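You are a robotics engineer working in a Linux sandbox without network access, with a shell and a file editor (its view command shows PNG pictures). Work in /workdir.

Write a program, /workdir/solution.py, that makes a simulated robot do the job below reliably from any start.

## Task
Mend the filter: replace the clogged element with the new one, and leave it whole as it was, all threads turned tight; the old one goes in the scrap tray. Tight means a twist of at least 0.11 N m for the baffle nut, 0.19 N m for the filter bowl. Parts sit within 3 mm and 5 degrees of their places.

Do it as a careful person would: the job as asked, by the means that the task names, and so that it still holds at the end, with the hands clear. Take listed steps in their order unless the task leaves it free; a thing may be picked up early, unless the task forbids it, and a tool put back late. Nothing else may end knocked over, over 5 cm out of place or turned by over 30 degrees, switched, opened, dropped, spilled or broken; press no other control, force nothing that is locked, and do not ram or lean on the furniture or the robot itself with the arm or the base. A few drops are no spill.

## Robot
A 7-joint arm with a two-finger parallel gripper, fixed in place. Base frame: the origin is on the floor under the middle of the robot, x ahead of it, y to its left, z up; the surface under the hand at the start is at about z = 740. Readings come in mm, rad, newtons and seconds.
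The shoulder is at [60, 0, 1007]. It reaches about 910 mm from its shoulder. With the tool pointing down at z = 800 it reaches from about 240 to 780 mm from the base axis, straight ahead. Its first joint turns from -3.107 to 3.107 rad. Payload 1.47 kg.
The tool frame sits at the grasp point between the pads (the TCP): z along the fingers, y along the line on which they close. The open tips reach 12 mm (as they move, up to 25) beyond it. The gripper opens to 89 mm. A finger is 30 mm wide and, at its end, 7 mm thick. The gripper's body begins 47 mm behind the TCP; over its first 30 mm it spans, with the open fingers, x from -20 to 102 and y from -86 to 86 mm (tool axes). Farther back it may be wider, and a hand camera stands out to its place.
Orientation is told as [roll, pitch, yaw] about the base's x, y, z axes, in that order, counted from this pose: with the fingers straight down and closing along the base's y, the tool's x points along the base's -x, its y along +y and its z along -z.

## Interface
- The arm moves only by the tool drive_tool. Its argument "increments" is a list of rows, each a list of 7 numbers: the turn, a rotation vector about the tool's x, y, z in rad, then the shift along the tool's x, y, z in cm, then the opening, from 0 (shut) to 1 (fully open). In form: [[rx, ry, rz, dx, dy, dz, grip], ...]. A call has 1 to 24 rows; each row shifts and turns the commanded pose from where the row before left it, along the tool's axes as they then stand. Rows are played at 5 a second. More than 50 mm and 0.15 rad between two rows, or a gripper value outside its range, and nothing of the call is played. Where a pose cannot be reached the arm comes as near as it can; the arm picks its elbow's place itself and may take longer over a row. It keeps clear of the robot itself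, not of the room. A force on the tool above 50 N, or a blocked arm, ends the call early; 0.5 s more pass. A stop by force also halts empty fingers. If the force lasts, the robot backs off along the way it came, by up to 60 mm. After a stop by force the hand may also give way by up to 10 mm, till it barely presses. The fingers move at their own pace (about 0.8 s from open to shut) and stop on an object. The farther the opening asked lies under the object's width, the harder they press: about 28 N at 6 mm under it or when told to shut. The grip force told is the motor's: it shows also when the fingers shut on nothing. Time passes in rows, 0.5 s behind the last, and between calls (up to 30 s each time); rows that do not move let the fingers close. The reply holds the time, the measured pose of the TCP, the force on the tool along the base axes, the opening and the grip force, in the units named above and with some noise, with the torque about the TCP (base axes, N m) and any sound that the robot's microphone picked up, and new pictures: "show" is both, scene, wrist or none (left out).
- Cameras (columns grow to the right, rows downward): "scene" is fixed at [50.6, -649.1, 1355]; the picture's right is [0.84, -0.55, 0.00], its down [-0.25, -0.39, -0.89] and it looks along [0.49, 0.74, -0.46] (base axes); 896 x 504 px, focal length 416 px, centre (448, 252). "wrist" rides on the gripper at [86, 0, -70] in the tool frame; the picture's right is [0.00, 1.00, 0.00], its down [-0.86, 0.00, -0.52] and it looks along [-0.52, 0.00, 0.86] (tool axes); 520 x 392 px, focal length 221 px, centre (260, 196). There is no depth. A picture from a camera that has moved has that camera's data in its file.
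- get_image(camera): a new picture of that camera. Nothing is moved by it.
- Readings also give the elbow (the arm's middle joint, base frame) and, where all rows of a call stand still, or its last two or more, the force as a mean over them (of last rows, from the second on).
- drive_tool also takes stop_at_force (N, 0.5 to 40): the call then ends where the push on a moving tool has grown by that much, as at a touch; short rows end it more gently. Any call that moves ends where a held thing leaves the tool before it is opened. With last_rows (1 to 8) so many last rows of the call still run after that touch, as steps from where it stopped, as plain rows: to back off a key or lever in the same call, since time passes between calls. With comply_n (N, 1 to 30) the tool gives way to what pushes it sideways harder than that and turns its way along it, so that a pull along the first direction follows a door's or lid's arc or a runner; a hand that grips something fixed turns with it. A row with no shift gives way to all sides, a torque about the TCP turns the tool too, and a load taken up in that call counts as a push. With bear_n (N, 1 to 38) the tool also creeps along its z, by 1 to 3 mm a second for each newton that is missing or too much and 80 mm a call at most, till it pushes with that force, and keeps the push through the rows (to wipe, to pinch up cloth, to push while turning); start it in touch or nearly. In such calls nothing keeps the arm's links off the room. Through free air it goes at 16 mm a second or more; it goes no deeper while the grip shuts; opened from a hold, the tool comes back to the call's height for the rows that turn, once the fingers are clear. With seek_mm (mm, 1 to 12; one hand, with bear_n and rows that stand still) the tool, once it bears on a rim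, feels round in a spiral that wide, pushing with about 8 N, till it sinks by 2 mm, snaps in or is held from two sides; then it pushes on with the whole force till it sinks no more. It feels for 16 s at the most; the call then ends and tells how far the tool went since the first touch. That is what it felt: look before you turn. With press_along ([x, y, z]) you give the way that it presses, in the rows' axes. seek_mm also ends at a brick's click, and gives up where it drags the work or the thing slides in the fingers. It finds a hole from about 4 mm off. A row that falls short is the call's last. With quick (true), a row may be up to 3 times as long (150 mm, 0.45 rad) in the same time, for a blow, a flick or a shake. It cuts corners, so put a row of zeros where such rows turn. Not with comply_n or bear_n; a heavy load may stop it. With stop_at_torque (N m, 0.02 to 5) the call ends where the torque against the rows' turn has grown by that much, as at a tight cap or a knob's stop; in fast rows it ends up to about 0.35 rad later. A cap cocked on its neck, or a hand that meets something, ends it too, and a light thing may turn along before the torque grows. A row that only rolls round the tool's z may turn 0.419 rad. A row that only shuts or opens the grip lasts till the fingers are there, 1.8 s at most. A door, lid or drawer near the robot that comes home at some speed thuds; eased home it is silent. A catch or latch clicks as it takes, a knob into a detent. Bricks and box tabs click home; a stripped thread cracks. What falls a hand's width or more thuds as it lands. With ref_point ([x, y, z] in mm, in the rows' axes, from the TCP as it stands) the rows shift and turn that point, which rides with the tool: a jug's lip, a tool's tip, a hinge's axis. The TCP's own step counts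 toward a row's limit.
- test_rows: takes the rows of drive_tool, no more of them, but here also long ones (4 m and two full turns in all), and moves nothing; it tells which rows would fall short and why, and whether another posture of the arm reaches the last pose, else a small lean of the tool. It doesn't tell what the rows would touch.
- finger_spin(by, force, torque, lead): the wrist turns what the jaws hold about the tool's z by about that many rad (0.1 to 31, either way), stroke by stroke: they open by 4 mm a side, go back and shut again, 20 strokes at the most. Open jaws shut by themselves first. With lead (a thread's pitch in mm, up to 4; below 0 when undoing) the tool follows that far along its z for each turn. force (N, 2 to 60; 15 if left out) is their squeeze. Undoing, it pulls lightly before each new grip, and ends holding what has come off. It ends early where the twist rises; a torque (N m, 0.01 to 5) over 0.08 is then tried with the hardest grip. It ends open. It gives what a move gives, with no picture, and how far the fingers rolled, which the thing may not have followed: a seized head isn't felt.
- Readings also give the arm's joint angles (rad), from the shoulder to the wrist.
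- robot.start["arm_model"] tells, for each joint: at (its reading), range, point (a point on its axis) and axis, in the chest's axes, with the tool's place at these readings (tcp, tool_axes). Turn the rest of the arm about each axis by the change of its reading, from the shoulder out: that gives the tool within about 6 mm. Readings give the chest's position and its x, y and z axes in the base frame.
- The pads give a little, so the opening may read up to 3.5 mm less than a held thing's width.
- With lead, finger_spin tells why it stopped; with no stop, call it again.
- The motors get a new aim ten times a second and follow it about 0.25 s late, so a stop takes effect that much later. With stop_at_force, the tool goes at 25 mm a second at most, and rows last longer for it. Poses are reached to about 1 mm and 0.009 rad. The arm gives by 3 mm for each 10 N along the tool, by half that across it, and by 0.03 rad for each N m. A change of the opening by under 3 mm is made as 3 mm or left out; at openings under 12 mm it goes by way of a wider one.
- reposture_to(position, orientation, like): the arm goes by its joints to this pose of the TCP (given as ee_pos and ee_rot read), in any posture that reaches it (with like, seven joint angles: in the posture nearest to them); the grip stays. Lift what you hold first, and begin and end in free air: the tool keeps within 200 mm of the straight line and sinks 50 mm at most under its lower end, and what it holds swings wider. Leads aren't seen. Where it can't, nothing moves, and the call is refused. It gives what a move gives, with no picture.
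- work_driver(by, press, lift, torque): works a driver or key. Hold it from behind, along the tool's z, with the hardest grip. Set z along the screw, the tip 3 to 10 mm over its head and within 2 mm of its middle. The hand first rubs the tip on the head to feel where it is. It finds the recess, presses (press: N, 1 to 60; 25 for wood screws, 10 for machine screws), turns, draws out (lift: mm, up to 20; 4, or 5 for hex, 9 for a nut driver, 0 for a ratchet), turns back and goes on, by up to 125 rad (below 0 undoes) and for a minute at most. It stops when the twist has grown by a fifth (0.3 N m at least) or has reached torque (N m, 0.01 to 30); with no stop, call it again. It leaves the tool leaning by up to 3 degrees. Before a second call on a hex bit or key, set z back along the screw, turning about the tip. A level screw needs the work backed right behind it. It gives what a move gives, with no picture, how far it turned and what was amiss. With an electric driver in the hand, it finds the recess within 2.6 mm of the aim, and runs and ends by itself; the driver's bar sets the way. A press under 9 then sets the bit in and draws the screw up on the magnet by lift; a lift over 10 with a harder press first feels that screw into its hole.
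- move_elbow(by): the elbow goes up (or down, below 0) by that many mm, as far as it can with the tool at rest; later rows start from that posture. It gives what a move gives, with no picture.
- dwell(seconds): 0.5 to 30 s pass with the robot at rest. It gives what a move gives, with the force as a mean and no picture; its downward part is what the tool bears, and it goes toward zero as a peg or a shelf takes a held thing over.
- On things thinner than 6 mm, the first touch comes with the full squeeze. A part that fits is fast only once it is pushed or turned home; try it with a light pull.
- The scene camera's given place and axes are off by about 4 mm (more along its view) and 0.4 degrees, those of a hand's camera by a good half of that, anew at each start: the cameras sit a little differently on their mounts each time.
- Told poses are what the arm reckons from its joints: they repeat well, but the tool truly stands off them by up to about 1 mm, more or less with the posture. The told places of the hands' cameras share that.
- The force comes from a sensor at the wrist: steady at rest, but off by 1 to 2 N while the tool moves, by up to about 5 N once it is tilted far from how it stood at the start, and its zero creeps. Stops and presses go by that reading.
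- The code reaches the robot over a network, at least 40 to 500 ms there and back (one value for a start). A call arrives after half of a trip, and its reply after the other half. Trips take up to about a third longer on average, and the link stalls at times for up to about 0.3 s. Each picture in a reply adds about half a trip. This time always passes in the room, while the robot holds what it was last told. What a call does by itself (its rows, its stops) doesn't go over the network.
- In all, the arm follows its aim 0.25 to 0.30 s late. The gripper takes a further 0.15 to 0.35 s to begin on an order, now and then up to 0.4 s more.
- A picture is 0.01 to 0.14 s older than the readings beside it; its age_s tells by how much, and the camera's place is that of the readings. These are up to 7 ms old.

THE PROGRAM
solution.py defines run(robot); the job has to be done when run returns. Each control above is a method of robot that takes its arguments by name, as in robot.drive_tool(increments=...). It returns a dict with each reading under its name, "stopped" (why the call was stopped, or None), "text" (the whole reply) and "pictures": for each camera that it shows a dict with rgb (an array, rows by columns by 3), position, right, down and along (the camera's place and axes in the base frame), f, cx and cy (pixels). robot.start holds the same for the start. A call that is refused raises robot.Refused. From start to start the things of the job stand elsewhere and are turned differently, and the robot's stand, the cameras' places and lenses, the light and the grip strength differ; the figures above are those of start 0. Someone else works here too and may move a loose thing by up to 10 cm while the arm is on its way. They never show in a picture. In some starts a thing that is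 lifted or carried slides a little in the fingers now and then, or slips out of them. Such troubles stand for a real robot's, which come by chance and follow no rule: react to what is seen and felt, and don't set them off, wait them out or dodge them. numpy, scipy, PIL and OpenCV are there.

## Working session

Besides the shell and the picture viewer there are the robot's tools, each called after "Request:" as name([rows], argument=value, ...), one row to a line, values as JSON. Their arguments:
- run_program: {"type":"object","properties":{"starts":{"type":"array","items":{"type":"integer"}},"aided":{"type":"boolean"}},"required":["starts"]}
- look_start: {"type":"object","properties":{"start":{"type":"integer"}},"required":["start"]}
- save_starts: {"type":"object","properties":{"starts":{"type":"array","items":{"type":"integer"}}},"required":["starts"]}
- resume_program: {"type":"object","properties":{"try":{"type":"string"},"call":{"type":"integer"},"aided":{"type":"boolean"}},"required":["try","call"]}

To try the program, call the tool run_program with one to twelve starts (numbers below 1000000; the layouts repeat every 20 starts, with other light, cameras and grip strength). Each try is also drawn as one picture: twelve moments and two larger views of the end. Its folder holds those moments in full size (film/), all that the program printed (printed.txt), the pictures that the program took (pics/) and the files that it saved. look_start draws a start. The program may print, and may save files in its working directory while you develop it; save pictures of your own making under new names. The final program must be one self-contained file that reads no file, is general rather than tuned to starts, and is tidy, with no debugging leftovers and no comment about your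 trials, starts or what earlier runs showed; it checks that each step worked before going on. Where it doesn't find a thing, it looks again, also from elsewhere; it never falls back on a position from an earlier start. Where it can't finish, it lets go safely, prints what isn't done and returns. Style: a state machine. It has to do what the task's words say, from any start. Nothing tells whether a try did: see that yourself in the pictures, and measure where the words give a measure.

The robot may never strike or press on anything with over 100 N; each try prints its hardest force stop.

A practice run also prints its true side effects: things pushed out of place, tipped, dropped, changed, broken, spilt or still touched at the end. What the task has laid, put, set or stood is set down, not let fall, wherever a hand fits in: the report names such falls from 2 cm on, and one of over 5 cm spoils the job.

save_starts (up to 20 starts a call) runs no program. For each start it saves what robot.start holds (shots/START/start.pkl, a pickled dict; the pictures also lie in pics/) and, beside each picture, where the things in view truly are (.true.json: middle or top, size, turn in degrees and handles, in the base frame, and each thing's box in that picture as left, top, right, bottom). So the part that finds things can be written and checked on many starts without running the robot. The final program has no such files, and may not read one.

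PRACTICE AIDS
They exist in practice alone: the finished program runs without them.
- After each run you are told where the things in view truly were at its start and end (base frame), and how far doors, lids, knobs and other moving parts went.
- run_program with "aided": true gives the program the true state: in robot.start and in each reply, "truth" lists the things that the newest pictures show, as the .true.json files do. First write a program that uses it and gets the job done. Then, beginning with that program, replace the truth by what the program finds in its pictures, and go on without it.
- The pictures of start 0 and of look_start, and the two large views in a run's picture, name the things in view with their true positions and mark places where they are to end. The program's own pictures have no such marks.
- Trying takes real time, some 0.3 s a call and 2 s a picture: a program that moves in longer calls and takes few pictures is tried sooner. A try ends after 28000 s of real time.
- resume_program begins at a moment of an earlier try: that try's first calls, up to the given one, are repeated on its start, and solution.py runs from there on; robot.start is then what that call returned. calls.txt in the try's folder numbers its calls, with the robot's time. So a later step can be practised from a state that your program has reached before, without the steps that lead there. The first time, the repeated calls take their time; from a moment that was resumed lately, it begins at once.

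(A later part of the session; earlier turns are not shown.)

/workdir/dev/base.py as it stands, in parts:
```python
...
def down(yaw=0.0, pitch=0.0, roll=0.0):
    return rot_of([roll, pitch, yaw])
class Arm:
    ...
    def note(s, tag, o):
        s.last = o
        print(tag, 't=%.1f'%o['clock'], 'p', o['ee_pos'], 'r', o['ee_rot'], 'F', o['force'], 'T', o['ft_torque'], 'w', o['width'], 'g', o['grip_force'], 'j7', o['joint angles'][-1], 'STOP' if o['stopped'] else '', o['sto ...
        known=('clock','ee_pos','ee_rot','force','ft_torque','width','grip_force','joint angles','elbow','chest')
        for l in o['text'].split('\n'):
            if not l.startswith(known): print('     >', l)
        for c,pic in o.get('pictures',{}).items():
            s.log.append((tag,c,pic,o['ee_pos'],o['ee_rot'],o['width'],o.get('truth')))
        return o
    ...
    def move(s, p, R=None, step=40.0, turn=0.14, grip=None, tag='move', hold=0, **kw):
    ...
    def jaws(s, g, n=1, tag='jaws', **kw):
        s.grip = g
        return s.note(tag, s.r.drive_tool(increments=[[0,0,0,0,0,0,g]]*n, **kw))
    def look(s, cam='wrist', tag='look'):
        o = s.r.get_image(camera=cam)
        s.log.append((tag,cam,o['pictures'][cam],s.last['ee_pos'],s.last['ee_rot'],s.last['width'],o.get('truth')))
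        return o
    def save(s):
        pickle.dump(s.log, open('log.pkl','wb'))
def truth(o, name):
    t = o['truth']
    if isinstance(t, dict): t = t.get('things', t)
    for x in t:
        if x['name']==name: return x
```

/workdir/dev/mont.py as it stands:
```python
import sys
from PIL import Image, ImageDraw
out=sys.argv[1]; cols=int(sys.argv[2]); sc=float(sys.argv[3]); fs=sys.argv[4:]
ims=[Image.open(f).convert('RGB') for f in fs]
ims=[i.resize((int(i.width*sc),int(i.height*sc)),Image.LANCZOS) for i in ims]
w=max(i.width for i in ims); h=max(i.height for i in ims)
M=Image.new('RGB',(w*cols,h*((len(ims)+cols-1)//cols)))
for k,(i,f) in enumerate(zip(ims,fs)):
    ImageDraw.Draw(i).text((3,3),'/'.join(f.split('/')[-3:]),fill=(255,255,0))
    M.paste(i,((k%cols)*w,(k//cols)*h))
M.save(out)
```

View /workdir/pics/m.png

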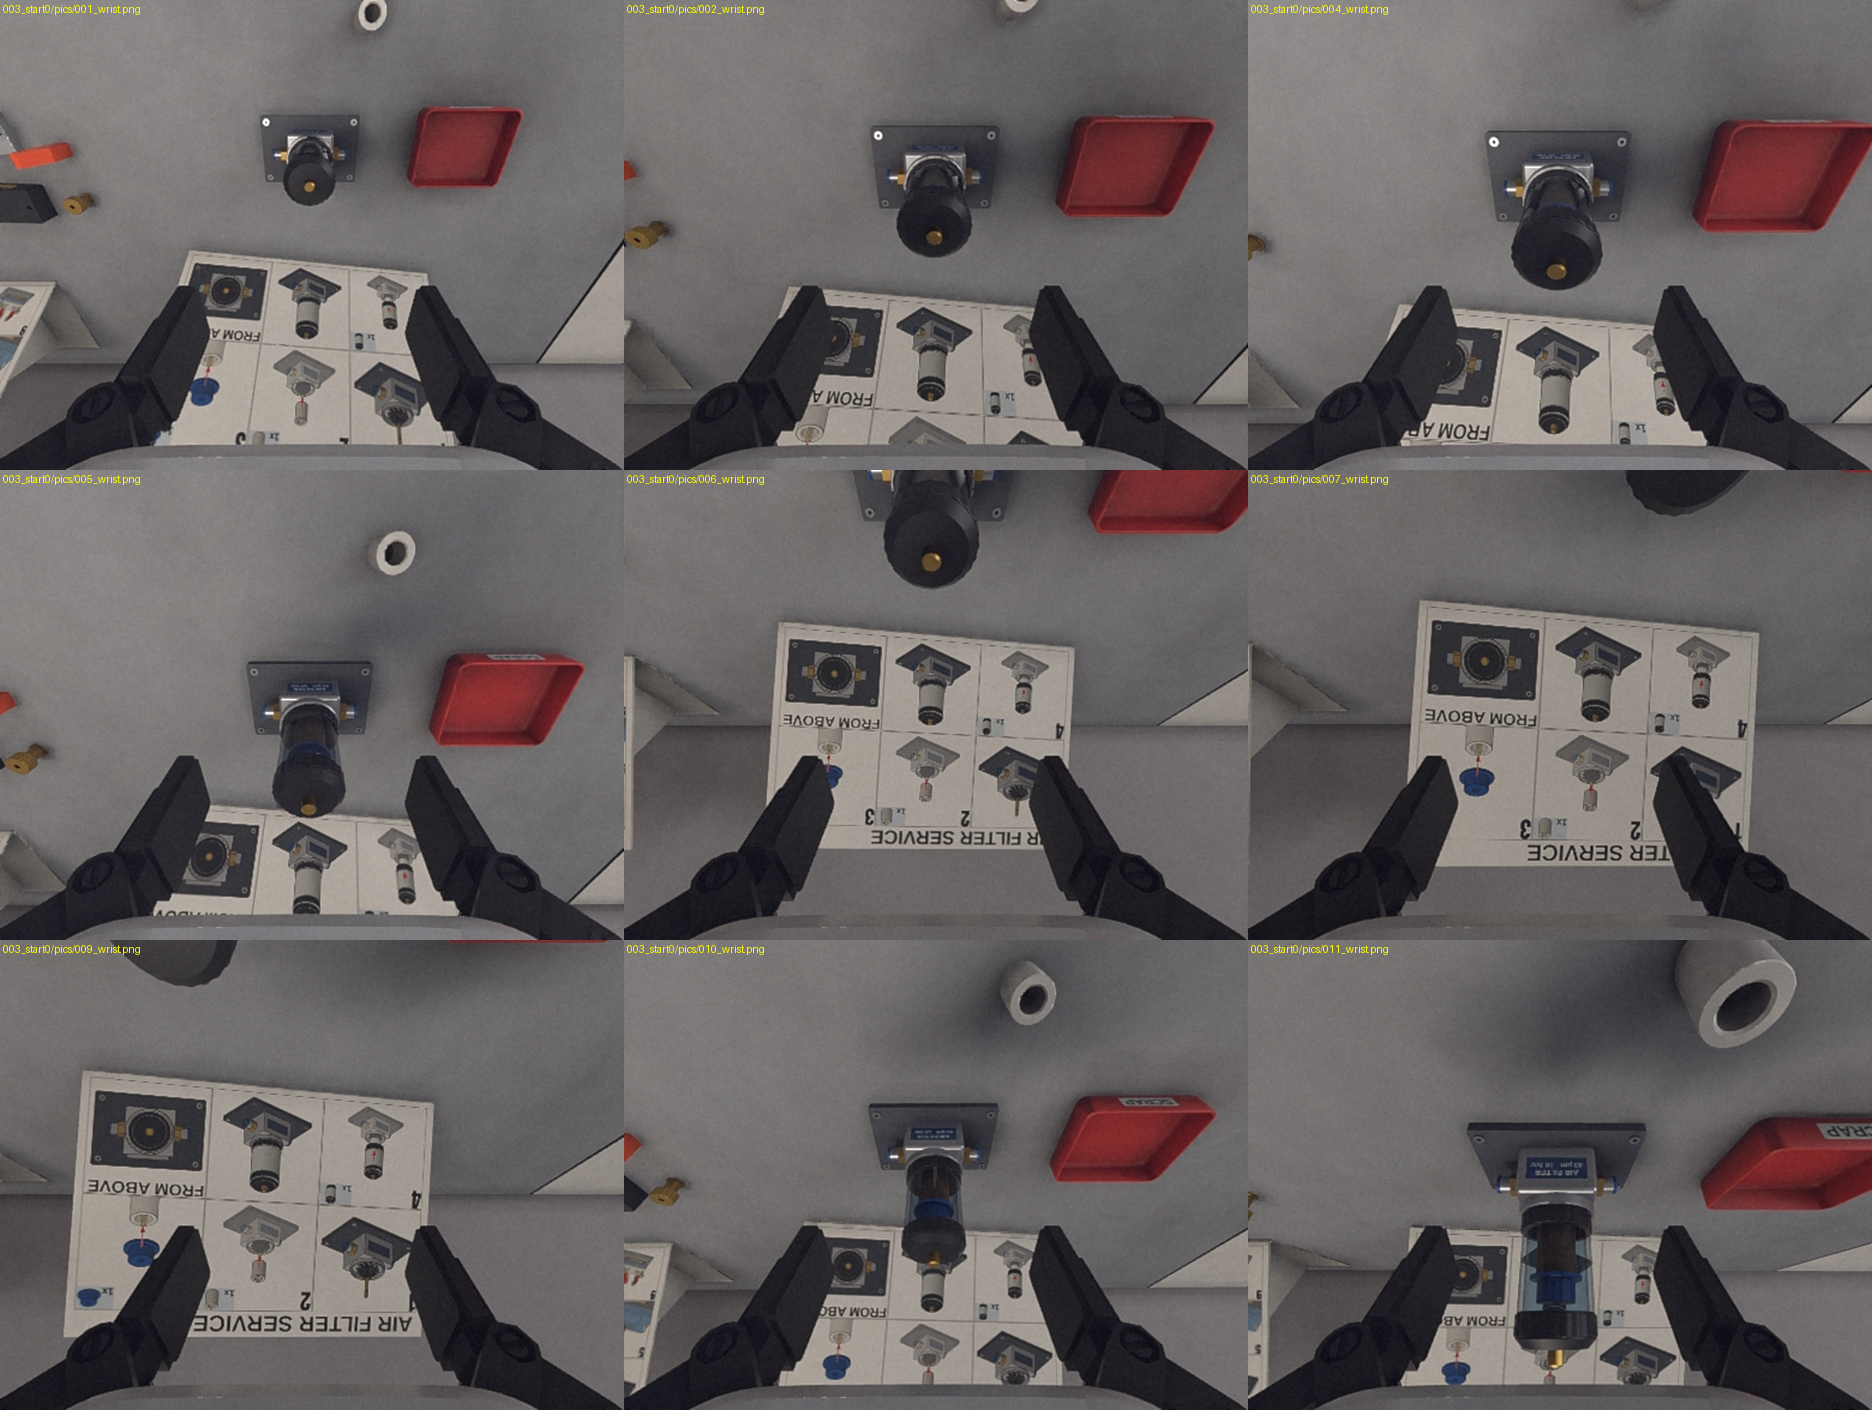

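```bash
cd /workdir; python3 -c "
from PIL import Image
a=Image.open('runs/003_start0/pics/011_wrist.png').rotate(180).crop((170,20,350,260)).resize((900,1200),Image.BICUBIC)
b=Image.open('runs/003_start0/pics/009_wrist.png').rotate(180).crop((150,50,480,290)).resize((990,720),Image.BICUBIC)
c=Image.open('runs/003_start0/pics/004_wrist.png').crop((180,100,340,250)).resize((512,480),Image.BICUBIC)
M=Image.new('RGB',(1890,1200));M.paste(a,(0,0));M.paste(b,(900,0));M.paste(c,(900,720));M=M.point(lambda v:int(255*(v/255)**0.7));M.save('pics/m.png')"; cat runs/003_start0/pics/011_wrist.json
```

```text
{"position": [362.4, 249.7, 871.6], "right": [-0.0038, 1.0, -0.002], "down": [0.5068, 0.0037, 0.862], "along": [0.862, 0.0022, -0.5068], "f": 221.2, "cx": 260.0, "cy": 196.0, "age_s": 0.072}
```

View /workdir/pics/m.png

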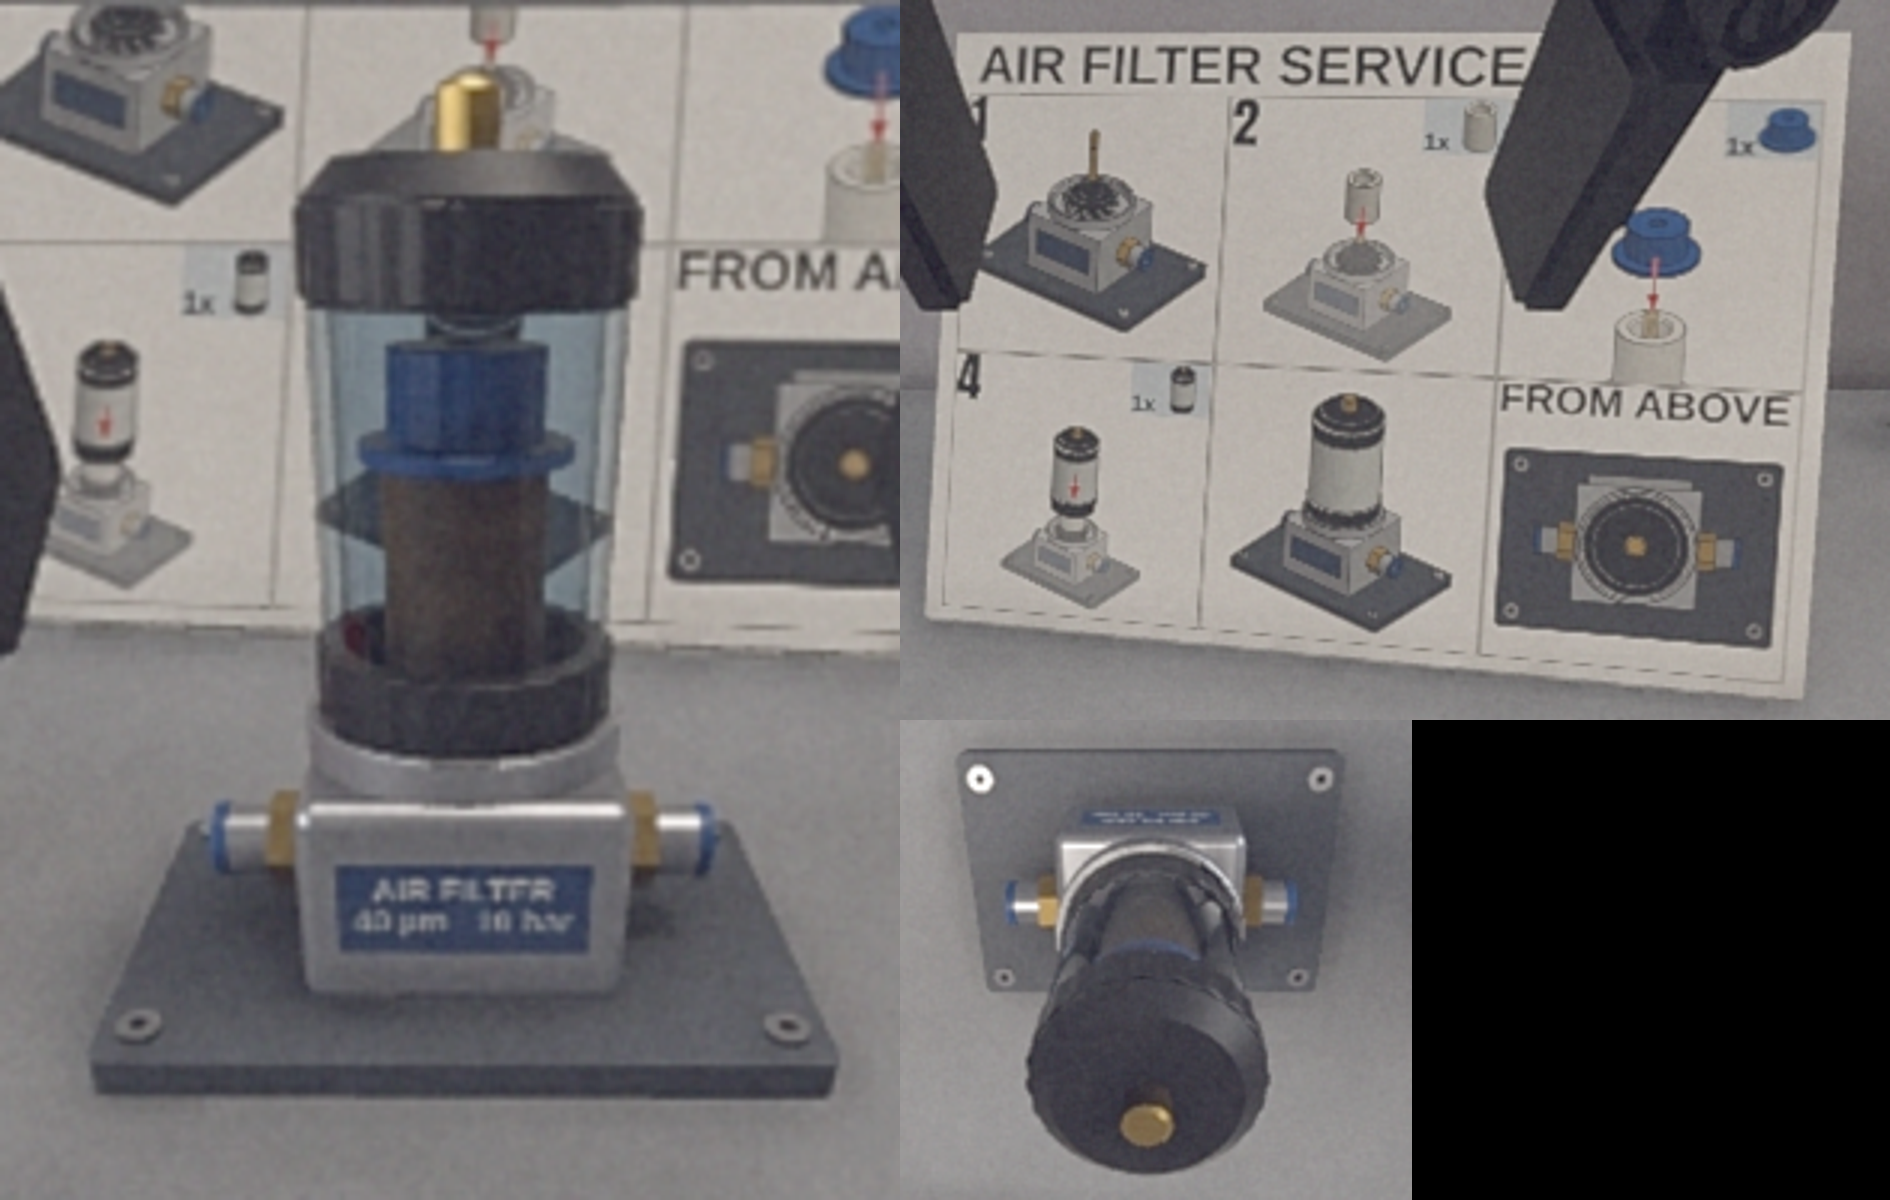

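```bash
cd /workdir; cat dev/base.py > solution.py; cat >> solution.py <<'EOF'
def run(robot):
    a = Arm(robot)
    c = np.array([550,250,0.])
    Y=0.0
    a.move(c+[0,0,1000], down(Y))
    a.move(c+[0,0,925], down(Y), hold=2)
    a.move(c+[0,0,872], down(Y), hold=2, step=20, grip=0.8)
    a.move(c+[0,0,872], down(Y), hold=2, step=20, show='wrist')
    a.jaws(0.45, show='wrist')
    a.jaws(0.45, n=3)
    a.jaws(0.7)
    o=a.note('spin', robot.finger_spin(by=-3, force=30, lead=-2))
    a.look()
    o=a.note('spin', robot.finger_spin(by=-20, force=30, lead=-2))
    a.look()
    a.look('scene')
    a.save()
EOF
```

```text
(no output)
```

Request:
run_program(starts=[0], aided=true)

```text
start 0: the program ran to its end; ended at 88 s after 12 calls; force stops 0; side effects: af bowl is still touched; picture: runs/004_start0/film.png
truly, at the start (base frame, mm): new element middle [407.0, 313.0, 759.0], turned 60.0 degrees; baffle nut middle [550.0, 250.0, 846.0], turned -90.0 degrees; filter bowl middle [550.0, 250.0, 838.0], turned -90.0 degrees; clogged element middle [550.0, 250.0, 819.0], turned -90.0 degrees; scrap top [545.0, 450.0, 744.0], turned -90.0 degrees; gripper finger middle [550.0, -98.0, 770.0], turned -90.0 degrees; arm plate middle [530.0, -220.0, 780.0], turned -87.0 degrees; knurled nut middle [625.0, -95.0, 755.0], turned -90.0 degrees; servo drive middle [625.0, -220.0, 764.0], turned -92.0 degrees
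truly, at the end (base frame, mm): new element middle [407.0, 313.0, 759.0], turned 60.0 degrees; baffle nut middle [550.0, 250.0, 846.0], turned -90.0 degrees; filter bowl middle [549.0, 250.0, 848.0], turned 83.0 degrees; clogged element middle [550.0, 250.0, 819.0], turned -90.0 degrees; scrap top [545.0, 450.0, 744.0], turned -90.0 degrees; scrap tray middle [545.0, 450.0, 755.0], turned -90.0 degrees; leaflet middle [838.0, 240.0, 873.0], turned -97.0 degrees; gripper finger middle [550.0, -98.0, 770.0], turned -90.0 degrees; knurled nut middle [625.0, -95.0, 755.0], turned -90.0 degrees
move t=2.7 p [550.2, 249.3, 1000.3] r [-0.003, 0.0, -0.002] F [0.2, -0.3, 0.7] T [0.02, 0.03, -0.01] w 88.7 g 0.1 j7 3.063  
     > joints allow a turn about the tool's z of: [0.0, -6.283]
move t=4.4 p [549.8, 251.3, 925.0] r [0.0, 0.0, 0.0] F [-0.3, 0.0, 0.1] T [0.0, -0.05, -0.01] w 88.7 g 0.0 j7 3.014  
     > mean force: [0.11, 0.07, -0.28]
     > joints allow a turn about the tool's z of: [0.0, -6.283]
move t=6.3 p [549.8, 250.1, 872.1] r [0.0, 0.0, 0.0] F [0.0, 0.2, -0.1] T [-0.03, 0.0, 0.0] w 70.7 g 0.0 j7 2.979  
     > mean force: [0.08, 0.15, -0.28]
     > joints allow a turn about the tool's z of: [0.175, -6.283]
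move t=7.8 p [549.8, 250.1, 872.2] r [0.0, 0.0, 0.0] F [0.0, 0.2, -0.1] T [-0.03, 0.0, 0.01] w 70.7 g 0.1 j7 2.979  
     > mean force: [-0.03, 0.16, -0.13]
     > joints allow a turn about the tool's z of: [0.175, -6.283]
jaws t=9.6 p [549.8, 249.9, 872.3] r [0.0, 0.0, 0.0] F [-0.1, -0.6, 0.1] T [-0.04, 0.0, 0.0] w 49.9 g 25.7 j7 2.979  
     > mean force: [-0.1, -0.17, 0.04]
     > joints allow a turn about the tool's z of: [0.175, -6.283]
jaws t=11.2 p [549.8, 249.9, 872.3] r [0.0, 0.0, 0.0] F [-0.2, -0.9, 0.3] T [-0.03, -0.03, 0.01] w 49.9 g 26.1 j7 2.981  
     > mean force: [-0.1, -0.71, 0.22]
     > joints allow a turn about the tool's z of: [0.175, -6.283]
jaws t=12.8 p [549.8, 250.0, 872.3] r [0.0, 0.0, 0.0] F [0.0, 0.2, -0.2] T [-0.03, 0.0, 0.01] w 62.3 g 0.0 j7 2.979  
     > mean force: [0.01, -0.12, -0.03]
     > joints allow a turn about the tool's z of: [0.175, -6.283]
spin t=33.3 p [550.5, 249.8, 873.1] r [0.0, 0.002, 2.995] F [-0.2, 0.1, 0.1] T [-0.02, -0.04, 0.0] w 74.4 g 0.0 j7 0.185  
     > mean force: [-0.09, 0.21, -0.01]
     > fingers rolled: -3.002
     > strokes: 3
spin t=86.7 p [548.8, 250.0, 881.8] r [0.004, 0.005, -0.147] F [0.1, 0.2, -0.8] T [-0.04, 0.01, 0.0] w 49.9 g 28.2 j7 -2.85 STOP it has come off its thread and is still held
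     > fingers rolled: -12.566
     > strokes: 5
     > stopped: it has come off its thread and is still held
```

```bash
cd /workdir; cat runs/004_start0/calls.txt; python3 dev/mont.py pics/m.png 3 1.2 $(ls runs/004_start0/pics/*wrist.png | tail -4)  $(ls runs/004_start0/pics/*scene.png | tail -1)
```

```text
1 2.7 s drive_tool
2 4.4 s drive_tool
3 6.3 s drive_tool
4 7.8 s drive_tool
5 9.6 s drive_tool
6 11.2 s drive_tool
7 12.8 s drive_tool
8 33.3 s finger_spin
9 33.7 s get_image
10 86.7 s finger_spin
11 87.1 s get_image
12 87.5 s get_image
```

View /workdir/runs/004_start0/film.png

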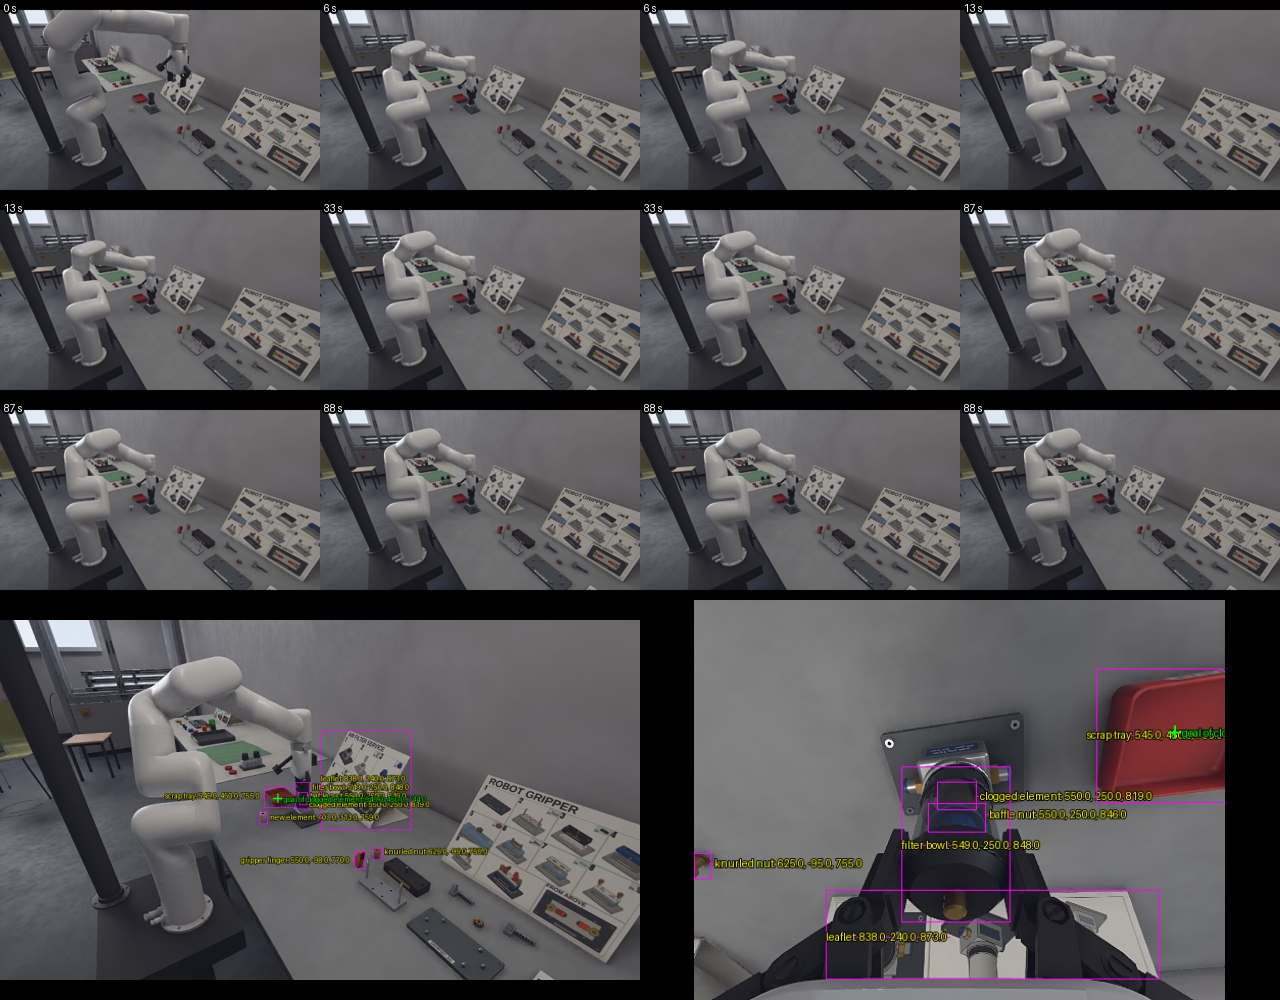

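```bash
cd /workdir; cat dev/base.py > solution.py; cat >> solution.py <<'EOF'
def run(robot):
    a = Arm(robot); a.grip=0.4
    c = np.array([550,250,0.])
    Y=0.0
    a.move(a.p+[0,0,85], step=15, stop_at_force=10, show='wrist')
    P=np.array([450,120,0.])
    a.move(P+[0,0,965], down(0), show='both')
    a.move(P+[0,0,835], down(0), step=30, hold=2)
    a.move(P+[0,0,815], down(0), step=2, stop_at_force=4)
    a.jaws(0.85, show='wrist')
    a.move(P+[0,0,960], down(0), show='wrist', hold=1)
    a.move(c+[0,0,960], down(0), show='wrist', hold=1)
    a.move(c+[0,0,900], down(0), show='wrist', hold=2)
    a.move(c+[-50,0,890], down(0), show='wrist', hold=2)
    a.move(c+[0,0,900], down(0), grip=0.5, hold=2)
    a.move(c+[0,0,867], down(0), step=10, hold=2, show='wrist')
    a.jaws(0.15, show='wrist')
    a.jaws(0.15, n=3)
    a.jaws(0.4)
    o=a.note('spin', robot.finger_spin(by=-31, force=30, lead=-1.25))
    a.look()
    a.look('scene')
    a.save()
EOF
```

```text
(no output)
```

Request:
resume_program(try="runs/004_start0", call=10, aided=true)

```text
start 0: the program ran to its end; ended at 189 s after 17 calls; force stops 0; side effects: none; picture: runs/005_start0/film.png
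truly, at the start (base frame, mm): new element middle [407.0, 313.0, 759.0], turned 60.0 degrees; baffle nut middle [550.0, 250.0, 846.0], turned -90.0 degrees; filter bowl middle [550.0, 250.0, 838.0], turned -90.0 degrees; clogged element middle [550.0, 250.0, 819.0], turned -90.0 degrees; scrap top [545.0, 450.0, 744.0], turned -90.0 degrees; gripper finger middle [550.0, -98.0, 770.0], turned -90.0 degrees; arm plate middle [530.0, -220.0, 780.0], turned -87.0 degrees; knurled nut middle [625.0, -95.0, 755.0], turned -90.0 degrees; servo drive middle [625.0, -220.0, 764.0], turned -92.0 degrees
truly, at the end (base frame, mm): new element middle [407.0, 313.0, 759.0], turned 60.0 degrees; baffle nut middle [550.0, 250.0, 848.0], turned -99.0 degrees; filter bowl middle [451.0, 120.0, 790.0], turned 91.0 degrees; clogged element middle [550.0, 250.0, 819.0], turned -90.0 degrees; scrap top [545.0, 450.0, 744.0], turned -90.0 degrees; scrap tray middle [545.0, 450.0, 755.0], turned -90.0 degrees; leaflet middle [838.0, 240.0, 873.0], turned -97.0 degrees; gripper finger middle [550.0, -98.0, 770.0], turned -90.0 degrees; knurled nut middle [625.0, -95.0, 755.0], turned -90.0 degrees
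pose now lies on the row's line, as far along as the tool got
jaws t=99.9 p [450.7, 120.2, 824.9] r [0.003, -0.005, -0.004] F [0.0, 0.1, 0.2] T [-0.01, -0.01, 0.0] w 75.3 g 0.1 j7 -2.99  
     > mean force: [0.03, 0.2, 0.22]
     > joints allow a turn about the tool's z of: [6.283, 0.0]
move t=102.1 p [450.5, 119.5, 959.7] r [-0.002, 0.004, 0.002] F [0.3, 0.4, 0.2] T [-0.05, 0.03, 0.01] w 75.3 g 0.1 j7 -2.546  
     > joints allow a turn about the tool's z of: [5.76, -1.047]
move t=104.3 p [549.6, 251.0, 960.2] r [0.0, 0.002, 0.004] F [0.0, 0.2, 0.0] T [-0.02, 0.0, 0.01] w 75.3 g 0.0 j7 -2.965  
     > joints allow a turn about the tool's z of: [6.283, -0.175]
move t=106.2 p [550.6, 249.4, 900.1] r [0.002, 0.0, 0.003] F [-0.1, 0.2, 0.2] T [-0.03, -0.02, 0.01] w 75.3 g 0.0 j7 -3.018  
     > mean force: [0.44, 0.3, -0.27]
     > joints allow a turn about the tool's z of: [6.283, -0.175]
move t=108.0 p [499.6, 250.4, 889.4] r [0.002, 0.0, -0.005] F [0.1, 0.0, 0.1] T [0.0, 0.02, 0.01] w 75.3 g 0.0 j7 -2.936  
     > mean force: [-0.17, -0.08, 0.1]
     > joints allow a turn about the tool's z of: [6.283, -0.175]
move t=109.9 p [550.2, 250.6, 900.5] r [0.0, -0.002, 0.002] F [-0.1, 0.1, 0.1] T [-0.02, -0.01, 0.01] w 44.3 g 0.0 j7 -3.018  
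     > mean force: [0.26, 0.33, 0.24]
     > joints allow a turn about the tool's z of: [6.283, -0.175]
move t=112.0 p [549.3, 250.0, 866.9] r [0.0, -0.002, 0.002] F [-0.1, 0.1, 0.1] T [-0.01, -0.01, 0.01] w 44.3 g 0.1 j7 -3.049  
     > mean force: [0.05, 0.2, -0.08]
     > joints allow a turn about the tool's z of: [6.283, -0.175]
jaws t=113.8 p [549.4, 250.1, 867.1] r [0.0, -0.002, 0.002] F [0.0, 0.2, 0.4] T [-0.04, -0.02, 0.02] w 26.0 g 27.7 j7 -3.049  
     > mean force: [-0.05, 0.16, 0.18]
     > joints allow a turn about the tool's z of: [6.283, -0.175]
jaws t=115.4 p [549.4, 250.1, 867.1] r [0.0, -0.002, 0.002] F [-0.2, 0.4, 0.2] T [-0.02, -0.06, 0.04] w 26.0 g 27.6 j7 -3.049  
     > mean force: [-0.04, 0.19, 0.36]
     > joints allow a turn about the tool's z of: [6.283, -0.175]
jaws t=117.1 p [549.4, 250.1, 867.1] r [0.0, -0.002, 0.002] F [0.0, 0.2, 0.2] T [-0.03, 0.0, 0.01] w 36.0 g 0.0 j7 -3.049  
     > mean force: [-0.05, 0.18, 0.17]
     > joints allow a turn about the tool's z of: [6.283, -0.175]
spin t=188.2 p [549.7, 250.0, 869.4] r [0.003, -0.007, -0.161] F [-0.2, 0.4, 0.1] T [-0.06, -0.04, 0.0] w 38.8 g 0.0 j7 -2.869  
     > mean force: [-0.28, 0.31, 0.07]
     > fingers rolled: -12.409
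     > strokes: 6
```

```bash
cd /workdir; head -20 runs/005_start0/printed.txt; cat runs/005_start0/calls.txt; ls runs/005_start0/pics;  python3 dev/mont.py pics/m.png 3 1.2 $(ls runs/005_start0/pics/*wrist.png | tail -9)
```

```text
move t=91.0 p [548.8, 250.2, 967.4] r [0.004, 0.005, -0.147] F [-0.2, 0.2, -1.0] T [-0.03, -0.03, 0.0] w 49.9 g 27.9 j7 -2.789  
     > joints allow a turn about the tool's z of: [6.283, -0.349]
move t=93.1 p [450.2, 119.7, 965.6] r [0.002, 0.002, 0.007] F [0.1, 0.6, -0.8] T [-0.09, 0.02, 0.0] w 49.9 g 27.7 j7 -2.557  
     > joints allow a turn about the tool's z of: [5.76, -1.047]
move t=95.7 p [450.2, 119.3, 835.1] r [-0.005, 0.0, -0.005] F [-0.1, 0.1, -0.7] T [-0.01, -0.01, 0.01] w 49.9 g 28.1 j7 -2.899  
     > mean force: [0.34, 0.3, -1.03]
     > joints allow a turn about the tool's z of: [6.283, -0.175]
move t=98.2 p [450.7, 120.2, 824.9] r [0.003, -0.005, -0.004] F [0.0, 0.2, 1.0] T [-0.04, 0.02, 0.01] w 49.9 g 27.7 j7 -2.99 STOP stopped in row 9: the force on the tool changed by as much as was asked; the commanded pose now lies on the row's line, as far along as the tool got
     > joints allow a turn about the tool's z of: [6.283, 0.0]
     > stopped in row 9: the force on the tool changed by as much as was asked; the commanded pose now lies on the row's line, as far along as the tool got
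jaws t=99.9 p [450.7, 120.2, 824.9] r [0.003, -0.005, -0.004] F [0.0, 0.1, 0.2] T [-0.01, -0.01, 0.0] w 75.3 g 0.1 j7 -2.99  
     > mean force: [0.03, 0.2, 0.22]
     > joints allow a turn about the tool's z of: [6.283, 0.0]
move t=102.1 p [450.5, 119.5, 959.7] r [-0.002, 0.004, 0.002] F [0.3, 0.4, 0.2] T [-0.05, 0.03, 0.01] w 75.3 g 0.1 j7 -2.546  
     > joints allow a turn about the tool's z of: [5.76, -1.047]
move t=104.3 p [549.6, 251.0, 960.2] r [0.0, 0.002, 0.004] F [0.0, 0.2, 0.0] T [-0.02, 0.0, 0.01] w 75.3 g 0.0 j7 -2.965  
     > joints allow a turn about the tool's z of: [6.283, -0.175]
move t=106.2 p [550.6, 249.4, 900.1] r [0.002, 0.0, 0.003] F [-0.1, 0.2, 0.2] T [-0.03, -0.02, 0.01] w 75.3 g 0.0 j7 -3.018  
     > mean force: [0.44, 0.3, -0.27]
     > joints allow a turn about the tool's z of: [6.283, -0.175]
1 2.7 s drive_tool
2 4.4 s drive_tool
3 6.3 s drive_tool
4 7.8 s drive_tool
5 9.6 s drive_tool
6 11.2 s drive_tool
7 12.8 s drive_tool
8 33.3 s finger_spin
9 33.7 s get_image
10 86.7 s finger_spin
11 91.0 s drive_tool
12 93.1 s drive_tool
13 95.7 s drive_tool
14 98.2 s drive_tool
15 99.9 s drive_tool
16 102.1 s drive_tool
17 104.3 s drive_tool
18 106.2 s drive_tool
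19 108.0 s drive_tool
20 109.9 s drive_tool
21 112.0 s drive_tool
22 113.8 s drive_tool
23 115.4 s drive_tool
24 117.1 s drive_tool
25 188.2 s finger_spin
26 188.5 s get_image
27 189.0 s get_image
016_wrist.json
016_wrist.png
017_scene.json
017_scene.png
017_wrist.json
017_wrist.png
021_wrist.json
021_wrist.png
022_wrist.json
022_wrist.png
023_wrist.json
023_wrist.png
025_wrist.json
025_wrist.png
026_wrist.json
026_wrist.png
029_wrist.json
029_wrist.png
030_wrist.json
030_wrist.png
036_wrist.json
036_wrist.png
037_scene.json
037_scene.png
```

View /workdir/pics/m.png

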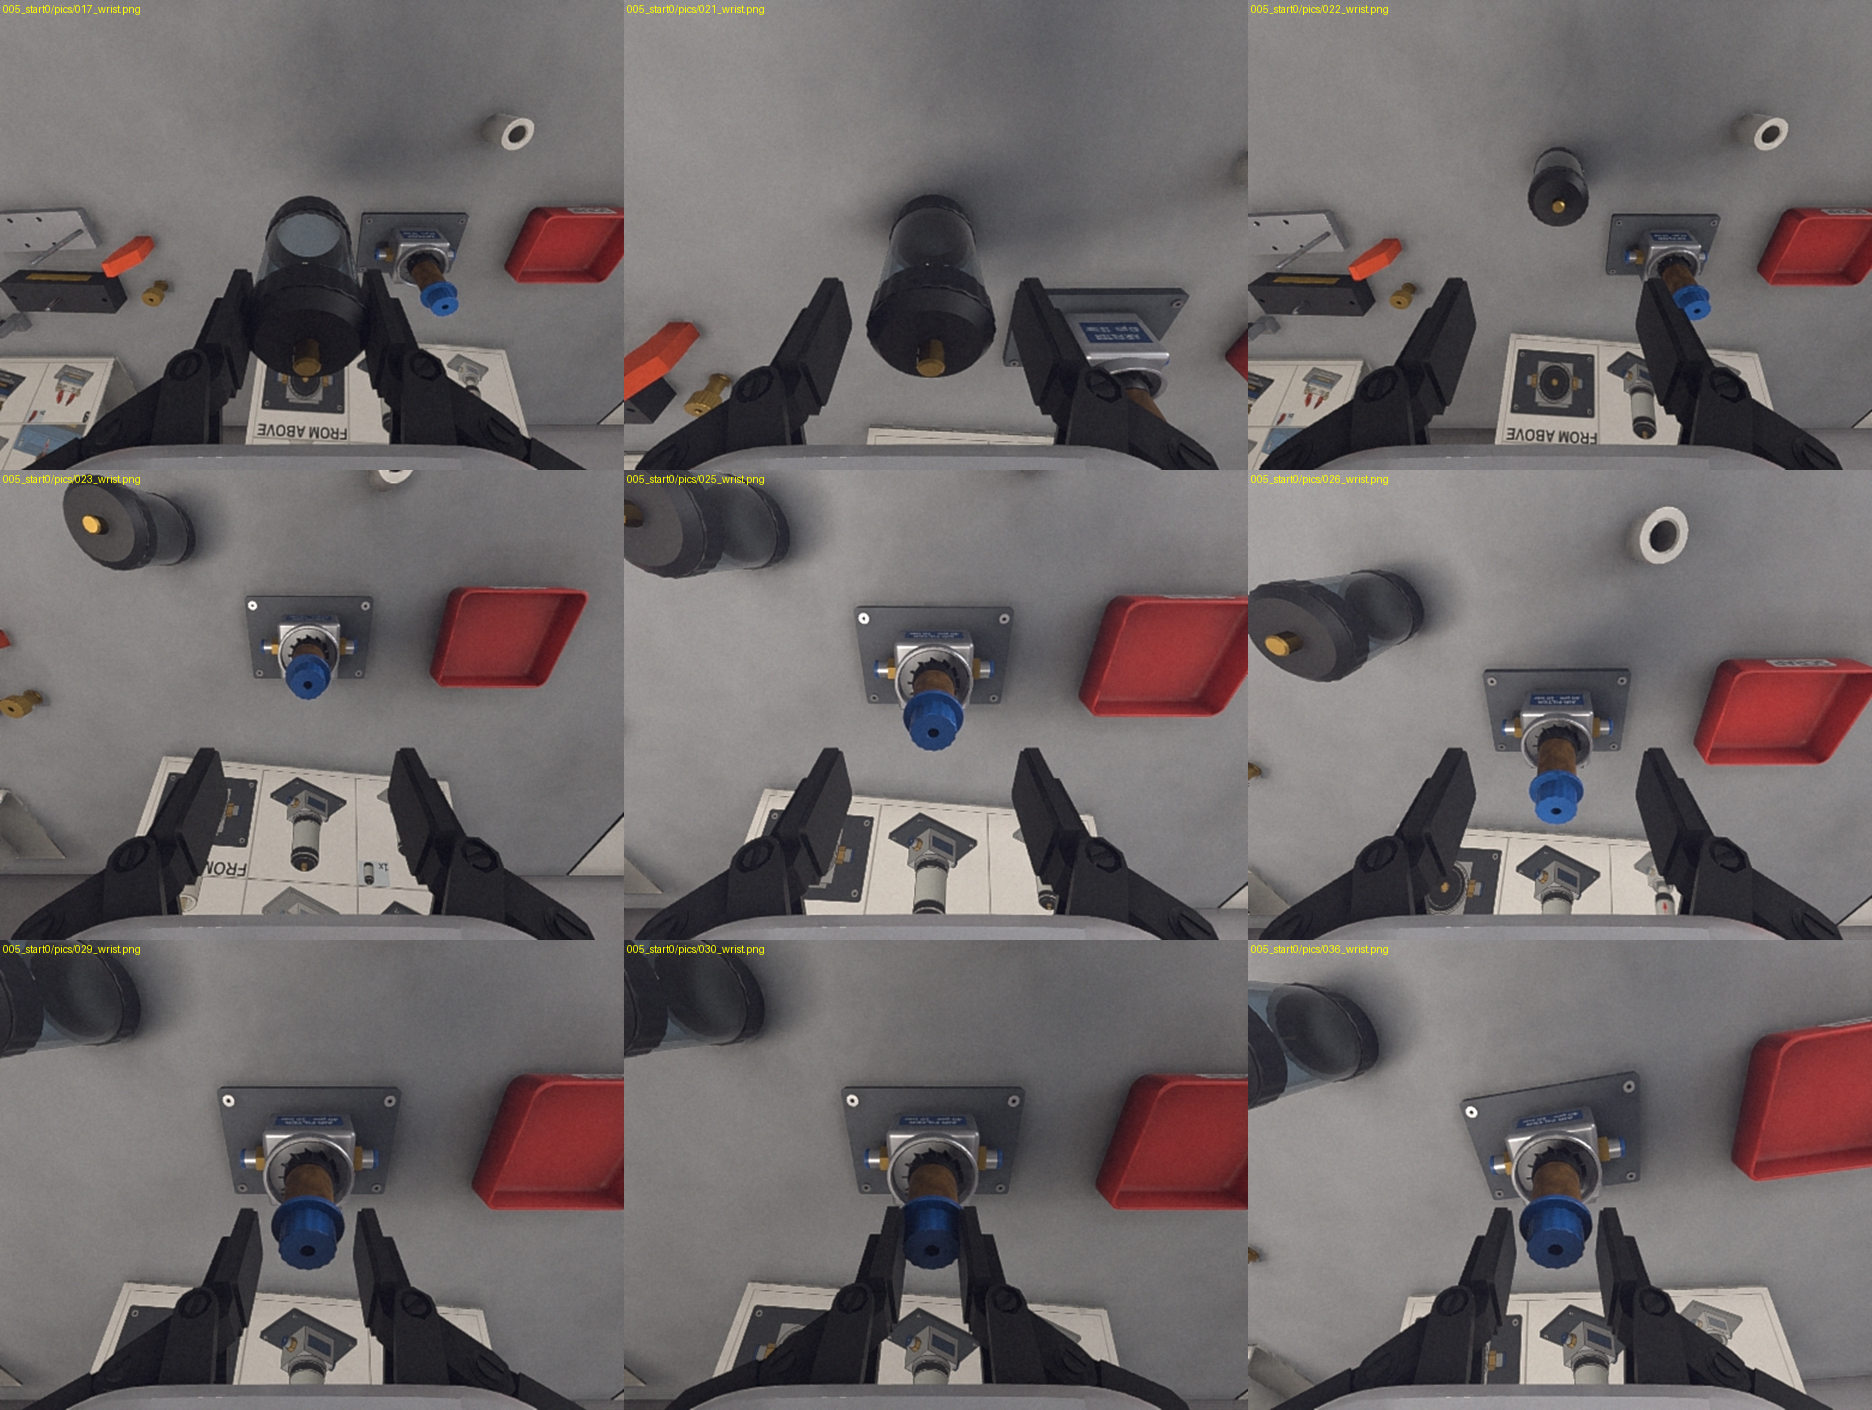

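```bash
cd /workdir; sed -i "s/^        s.last = o$/        s.last = o/; s/'elbow','chest')/'elbow','chest','joints allow','stopped:')/" dev/base.py; cat dev/base.py > solution.py; cat >> solution.py <<'EOF'
def run(robot):
    a = Arm(robot); a.grip=0.15
    c = np.array([550,250,0.])
    for i in range(4):
        o=a.note('spin', robot.finger_spin(by=-31, force=30, lead=-1.0))
        o2=a.look(); print(truth(o2,'baffle nut'))
        if o['stopped']: break
    a.move(a.p+[0,0,30], step=15, stop_at_force=10, show='wrist')
    P=np.array([440,210,0.])
    a.move(P+[0,0,900], down(0), show='wrist')
    a.move(P+[0,0,782], down(0), step=30, hold=2)
    a.move(P+[0,0,762], down(0), step=2, stop_at_force=3)
    a.jaws(0.5, show='wrist')
    a.move(P+[0,0,900], down(0), show='wrist', hold=1)
    a.move(c+[0,0,900], down(0), show='wrist', hold=2)
    a.move(c+[-50,0,870], down(0), show='wrist', hold=2)
    a.move(c+[0,0,880], down(0), hold=2)
    a.move(c+[0,0,842], down(0), step=10, hold=2, show='wrist')
    a.jaws(0.2, show='wrist')
    a.move(c+[0,0,900], down(0), step=10, stop_at_force=10, show='wrist')
    T=np.array([545,450,0.])
    a.move(T+[0,0,900], down(0), show='wrist')
    a.move(T+[0,0,800], down(0), step=30, hold=2)
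    a.move(T+[0,0,775], down(0), step=2, stop_at_force=3)
    a.jaws(0.5, show='wrist')
    a.move(T+[0,0,900], down(0), show='wrist', hold=1)
    a.move(c+[0,0,900], down(0), show='wrist', hold=2, grip=1)
    a.move(c+[0,0,865], down(0), show='wrist', hold=2)
    a.move(c+[-50,0,865], down(0), show='wrist', hold=2)
    a.move(c+[-30,0,865], down(0,-0.35), show='wrist', hold=2)
    a.move(c+[0,0,900], down(0), hold=2)
    a.save()
EOF
```

```text
(no output)
```

Request:
resume_program(try="runs/005_start0", call=25, aided=true)

```text
start 0: the program ran to its end; ended at 380 s after 28 calls; force stops 0; side effects: none; picture: runs/006_start0/film.png
truly, at the start (base frame, mm): new element middle [407.0, 313.0, 759.0], turned 60.0 degrees; baffle nut middle [550.0, 250.0, 846.0], turned -90.0 degrees; filter bowl middle [550.0, 250.0, 838.0], turned -90.0 degrees; clogged element middle [550.0, 250.0, 819.0], turned -90.0 degrees; scrap top [545.0, 450.0, 744.0], turned -90.0 degrees; gripper finger middle [550.0, -98.0, 770.0], turned -90.0 degrees; arm plate middle [530.0, -220.0, 780.0], turned -87.0 degrees; knurled nut middle [625.0, -95.0, 755.0], turned -90.0 degrees; servo drive middle [625.0, -220.0, 764.0], turned -92.0 degrees
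truly, at the end (base frame, mm): new element middle [407.0, 313.0, 759.0], turned 60.0 degrees; baffle nut middle [440.0, 210.0, 748.0], turned 90.0 degrees; filter bowl middle [451.0, 120.0, 790.0], turned 92.0 degrees; clogged element middle [546.0, 450.0, 763.0], turned -90.0 degrees; scrap top [545.0, 450.0, 744.0], turned -90.0 degrees; scrap tray middle [545.0, 450.0, 755.0], turned -90.0 degrees; leaflet middle [838.0, 240.0, 873.0], turned -97.0 degrees; gripper finger middle [550.0, -98.0, 770.0], turned -90.0 degrees; knurled nut middle [625.0, -95.0, 755.0], turned -90.0 degrees
19, -0.16]
move t=352.0 p [550.7, 249.5, 880.0] r [-0.005, 0.005, 0.0] F [-0.4, 0.3, 0.0] T [-0.06, -0.06, 0.01] w 45.0 g 0.1 j7 -3.014  
     > mean force: [-0.03, 0.5, -0.09]
move t=354.1 p [549.1, 249.7, 842.6] r [0.002, 0.0, 0.0] F [-0.6, 0.4, 0.2] T [-0.06, -0.08, 0.01] w 45.0 g 0.1 j7 -3.042  
     > mean force: [-0.38, 0.45, -0.16]
jaws t=355.9 p [549.2, 249.7, 842.7] r [0.002, 0.0, 0.0] F [-0.4, 0.4, 0.0] T [-0.06, -0.05, 0.01] w 27.9 g 25.5 j7 -3.042  
     > mean force: [-0.4, 0.42, -0.03]
move t=359.4 p [549.8, 250.0, 899.4] r [0.004, 0.0, 0.0] F [-0.5, 0.4, -0.1] T [-0.07, -0.07, 0.01] w 27.9 g 24.8 j7 -2.993  
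move t=361.7 p [545.5, 450.2, 898.6] r [-0.002, -0.007, -0.002] F [-0.5, 0.5, 0.0] T [-0.07, -0.08, 0.01] w 27.9 g 25.6 j7 -2.676  
move t=364.0 p [544.9, 450.1, 800.7] r [-0.005, -0.002, -0.002] F [-0.5, 0.5, -0.1] T [-0.09, -0.06, 0.01] w 27.9 g 25.3 j7 -2.707  
     > mean force: [-0.17, 0.57, -0.46]
move t=366.7 p [545.0, 450.2, 786.8] r [0.0, 0.005, -0.002] F [-0.6, 0.5, 0.4] T [-0.07, -0.07, 0.01] w 27.9 g 25.8 j7 -2.717 STOP stopped in row 10: the force on the tool changed by as much as was asked; the commanded pose now lies on the row's line, as far along as the tool got
     > stopped in row 10: the force on the tool changed by as much as was asked; the commanded pose now lies on the row's line, as far along as the tool got
jaws t=368.4 p [545.0, 450.2, 786.8] r [0.0, 0.005, -0.002] F [-0.4, 0.4, -0.1] T [-0.06, -0.06, 0.01] w 44.0 g 0.0 j7 -2.717  
     > mean force: [-0.46, 0.46, -0.01]
move t=370.2 p [544.4, 449.8, 900.2] r [0.0, 0.002, 0.0] F [-0.1, 0.4, 0.1] T [-0.07, -0.01, 0.02] w 44.0 g 0.0 j7 -2.674  
move t=372.6 p [551.0, 249.7, 899.6] r [0.005, -0.002, 0.0] F [-0.4, 0.5, -0.1] T [-0.08, -0.06, 0.01] w 88.7 g 0.0 j7 -2.997  
     > mean force: [-0.38, 0.14, -0.11]
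move t=374.3 p [549.4, 249.9, 865.1] r [-0.003, -0.002, 0.002] F [-0.4, 0.7, 0.0] T [-0.11, -0.05, 0.01] w 88.7 g 0.1 j7 -3.025  
     > mean force: [-0.09, 0.46, -0.4]
move t=376.1 p [500.7, 249.5, 865.3] r [-0.003, -0.002, 0.002] F [-0.5, 0.3, 0.1] T [-0.04, -0.07, 0.01] w 88.7 g 0.1 j7 -2.953  
     > mean force: [-1.02, 0.11, 0.12]
move t=378.1 p [519.5, 250.7, 864.7] r [0.002, -0.347, 0.0] F [-0.9, 0.4, 0.0] T [-0.06, -0.11, -0.01] w 88.7 g 0.1 j7 -2.784  
     > mean force: [-0.47, 0.25, 0.29]
move t=380.2 p [550.5, 250.4, 900.1] r [0.0, 0.0, 0.0] F [-0.4, 0.5, -0.2] T [-0.08, -0.05, 0.0] w 88.7 g 0.1 j7 -2.967  
     > mean force: [-0.65, 0.6, -0.28]
```

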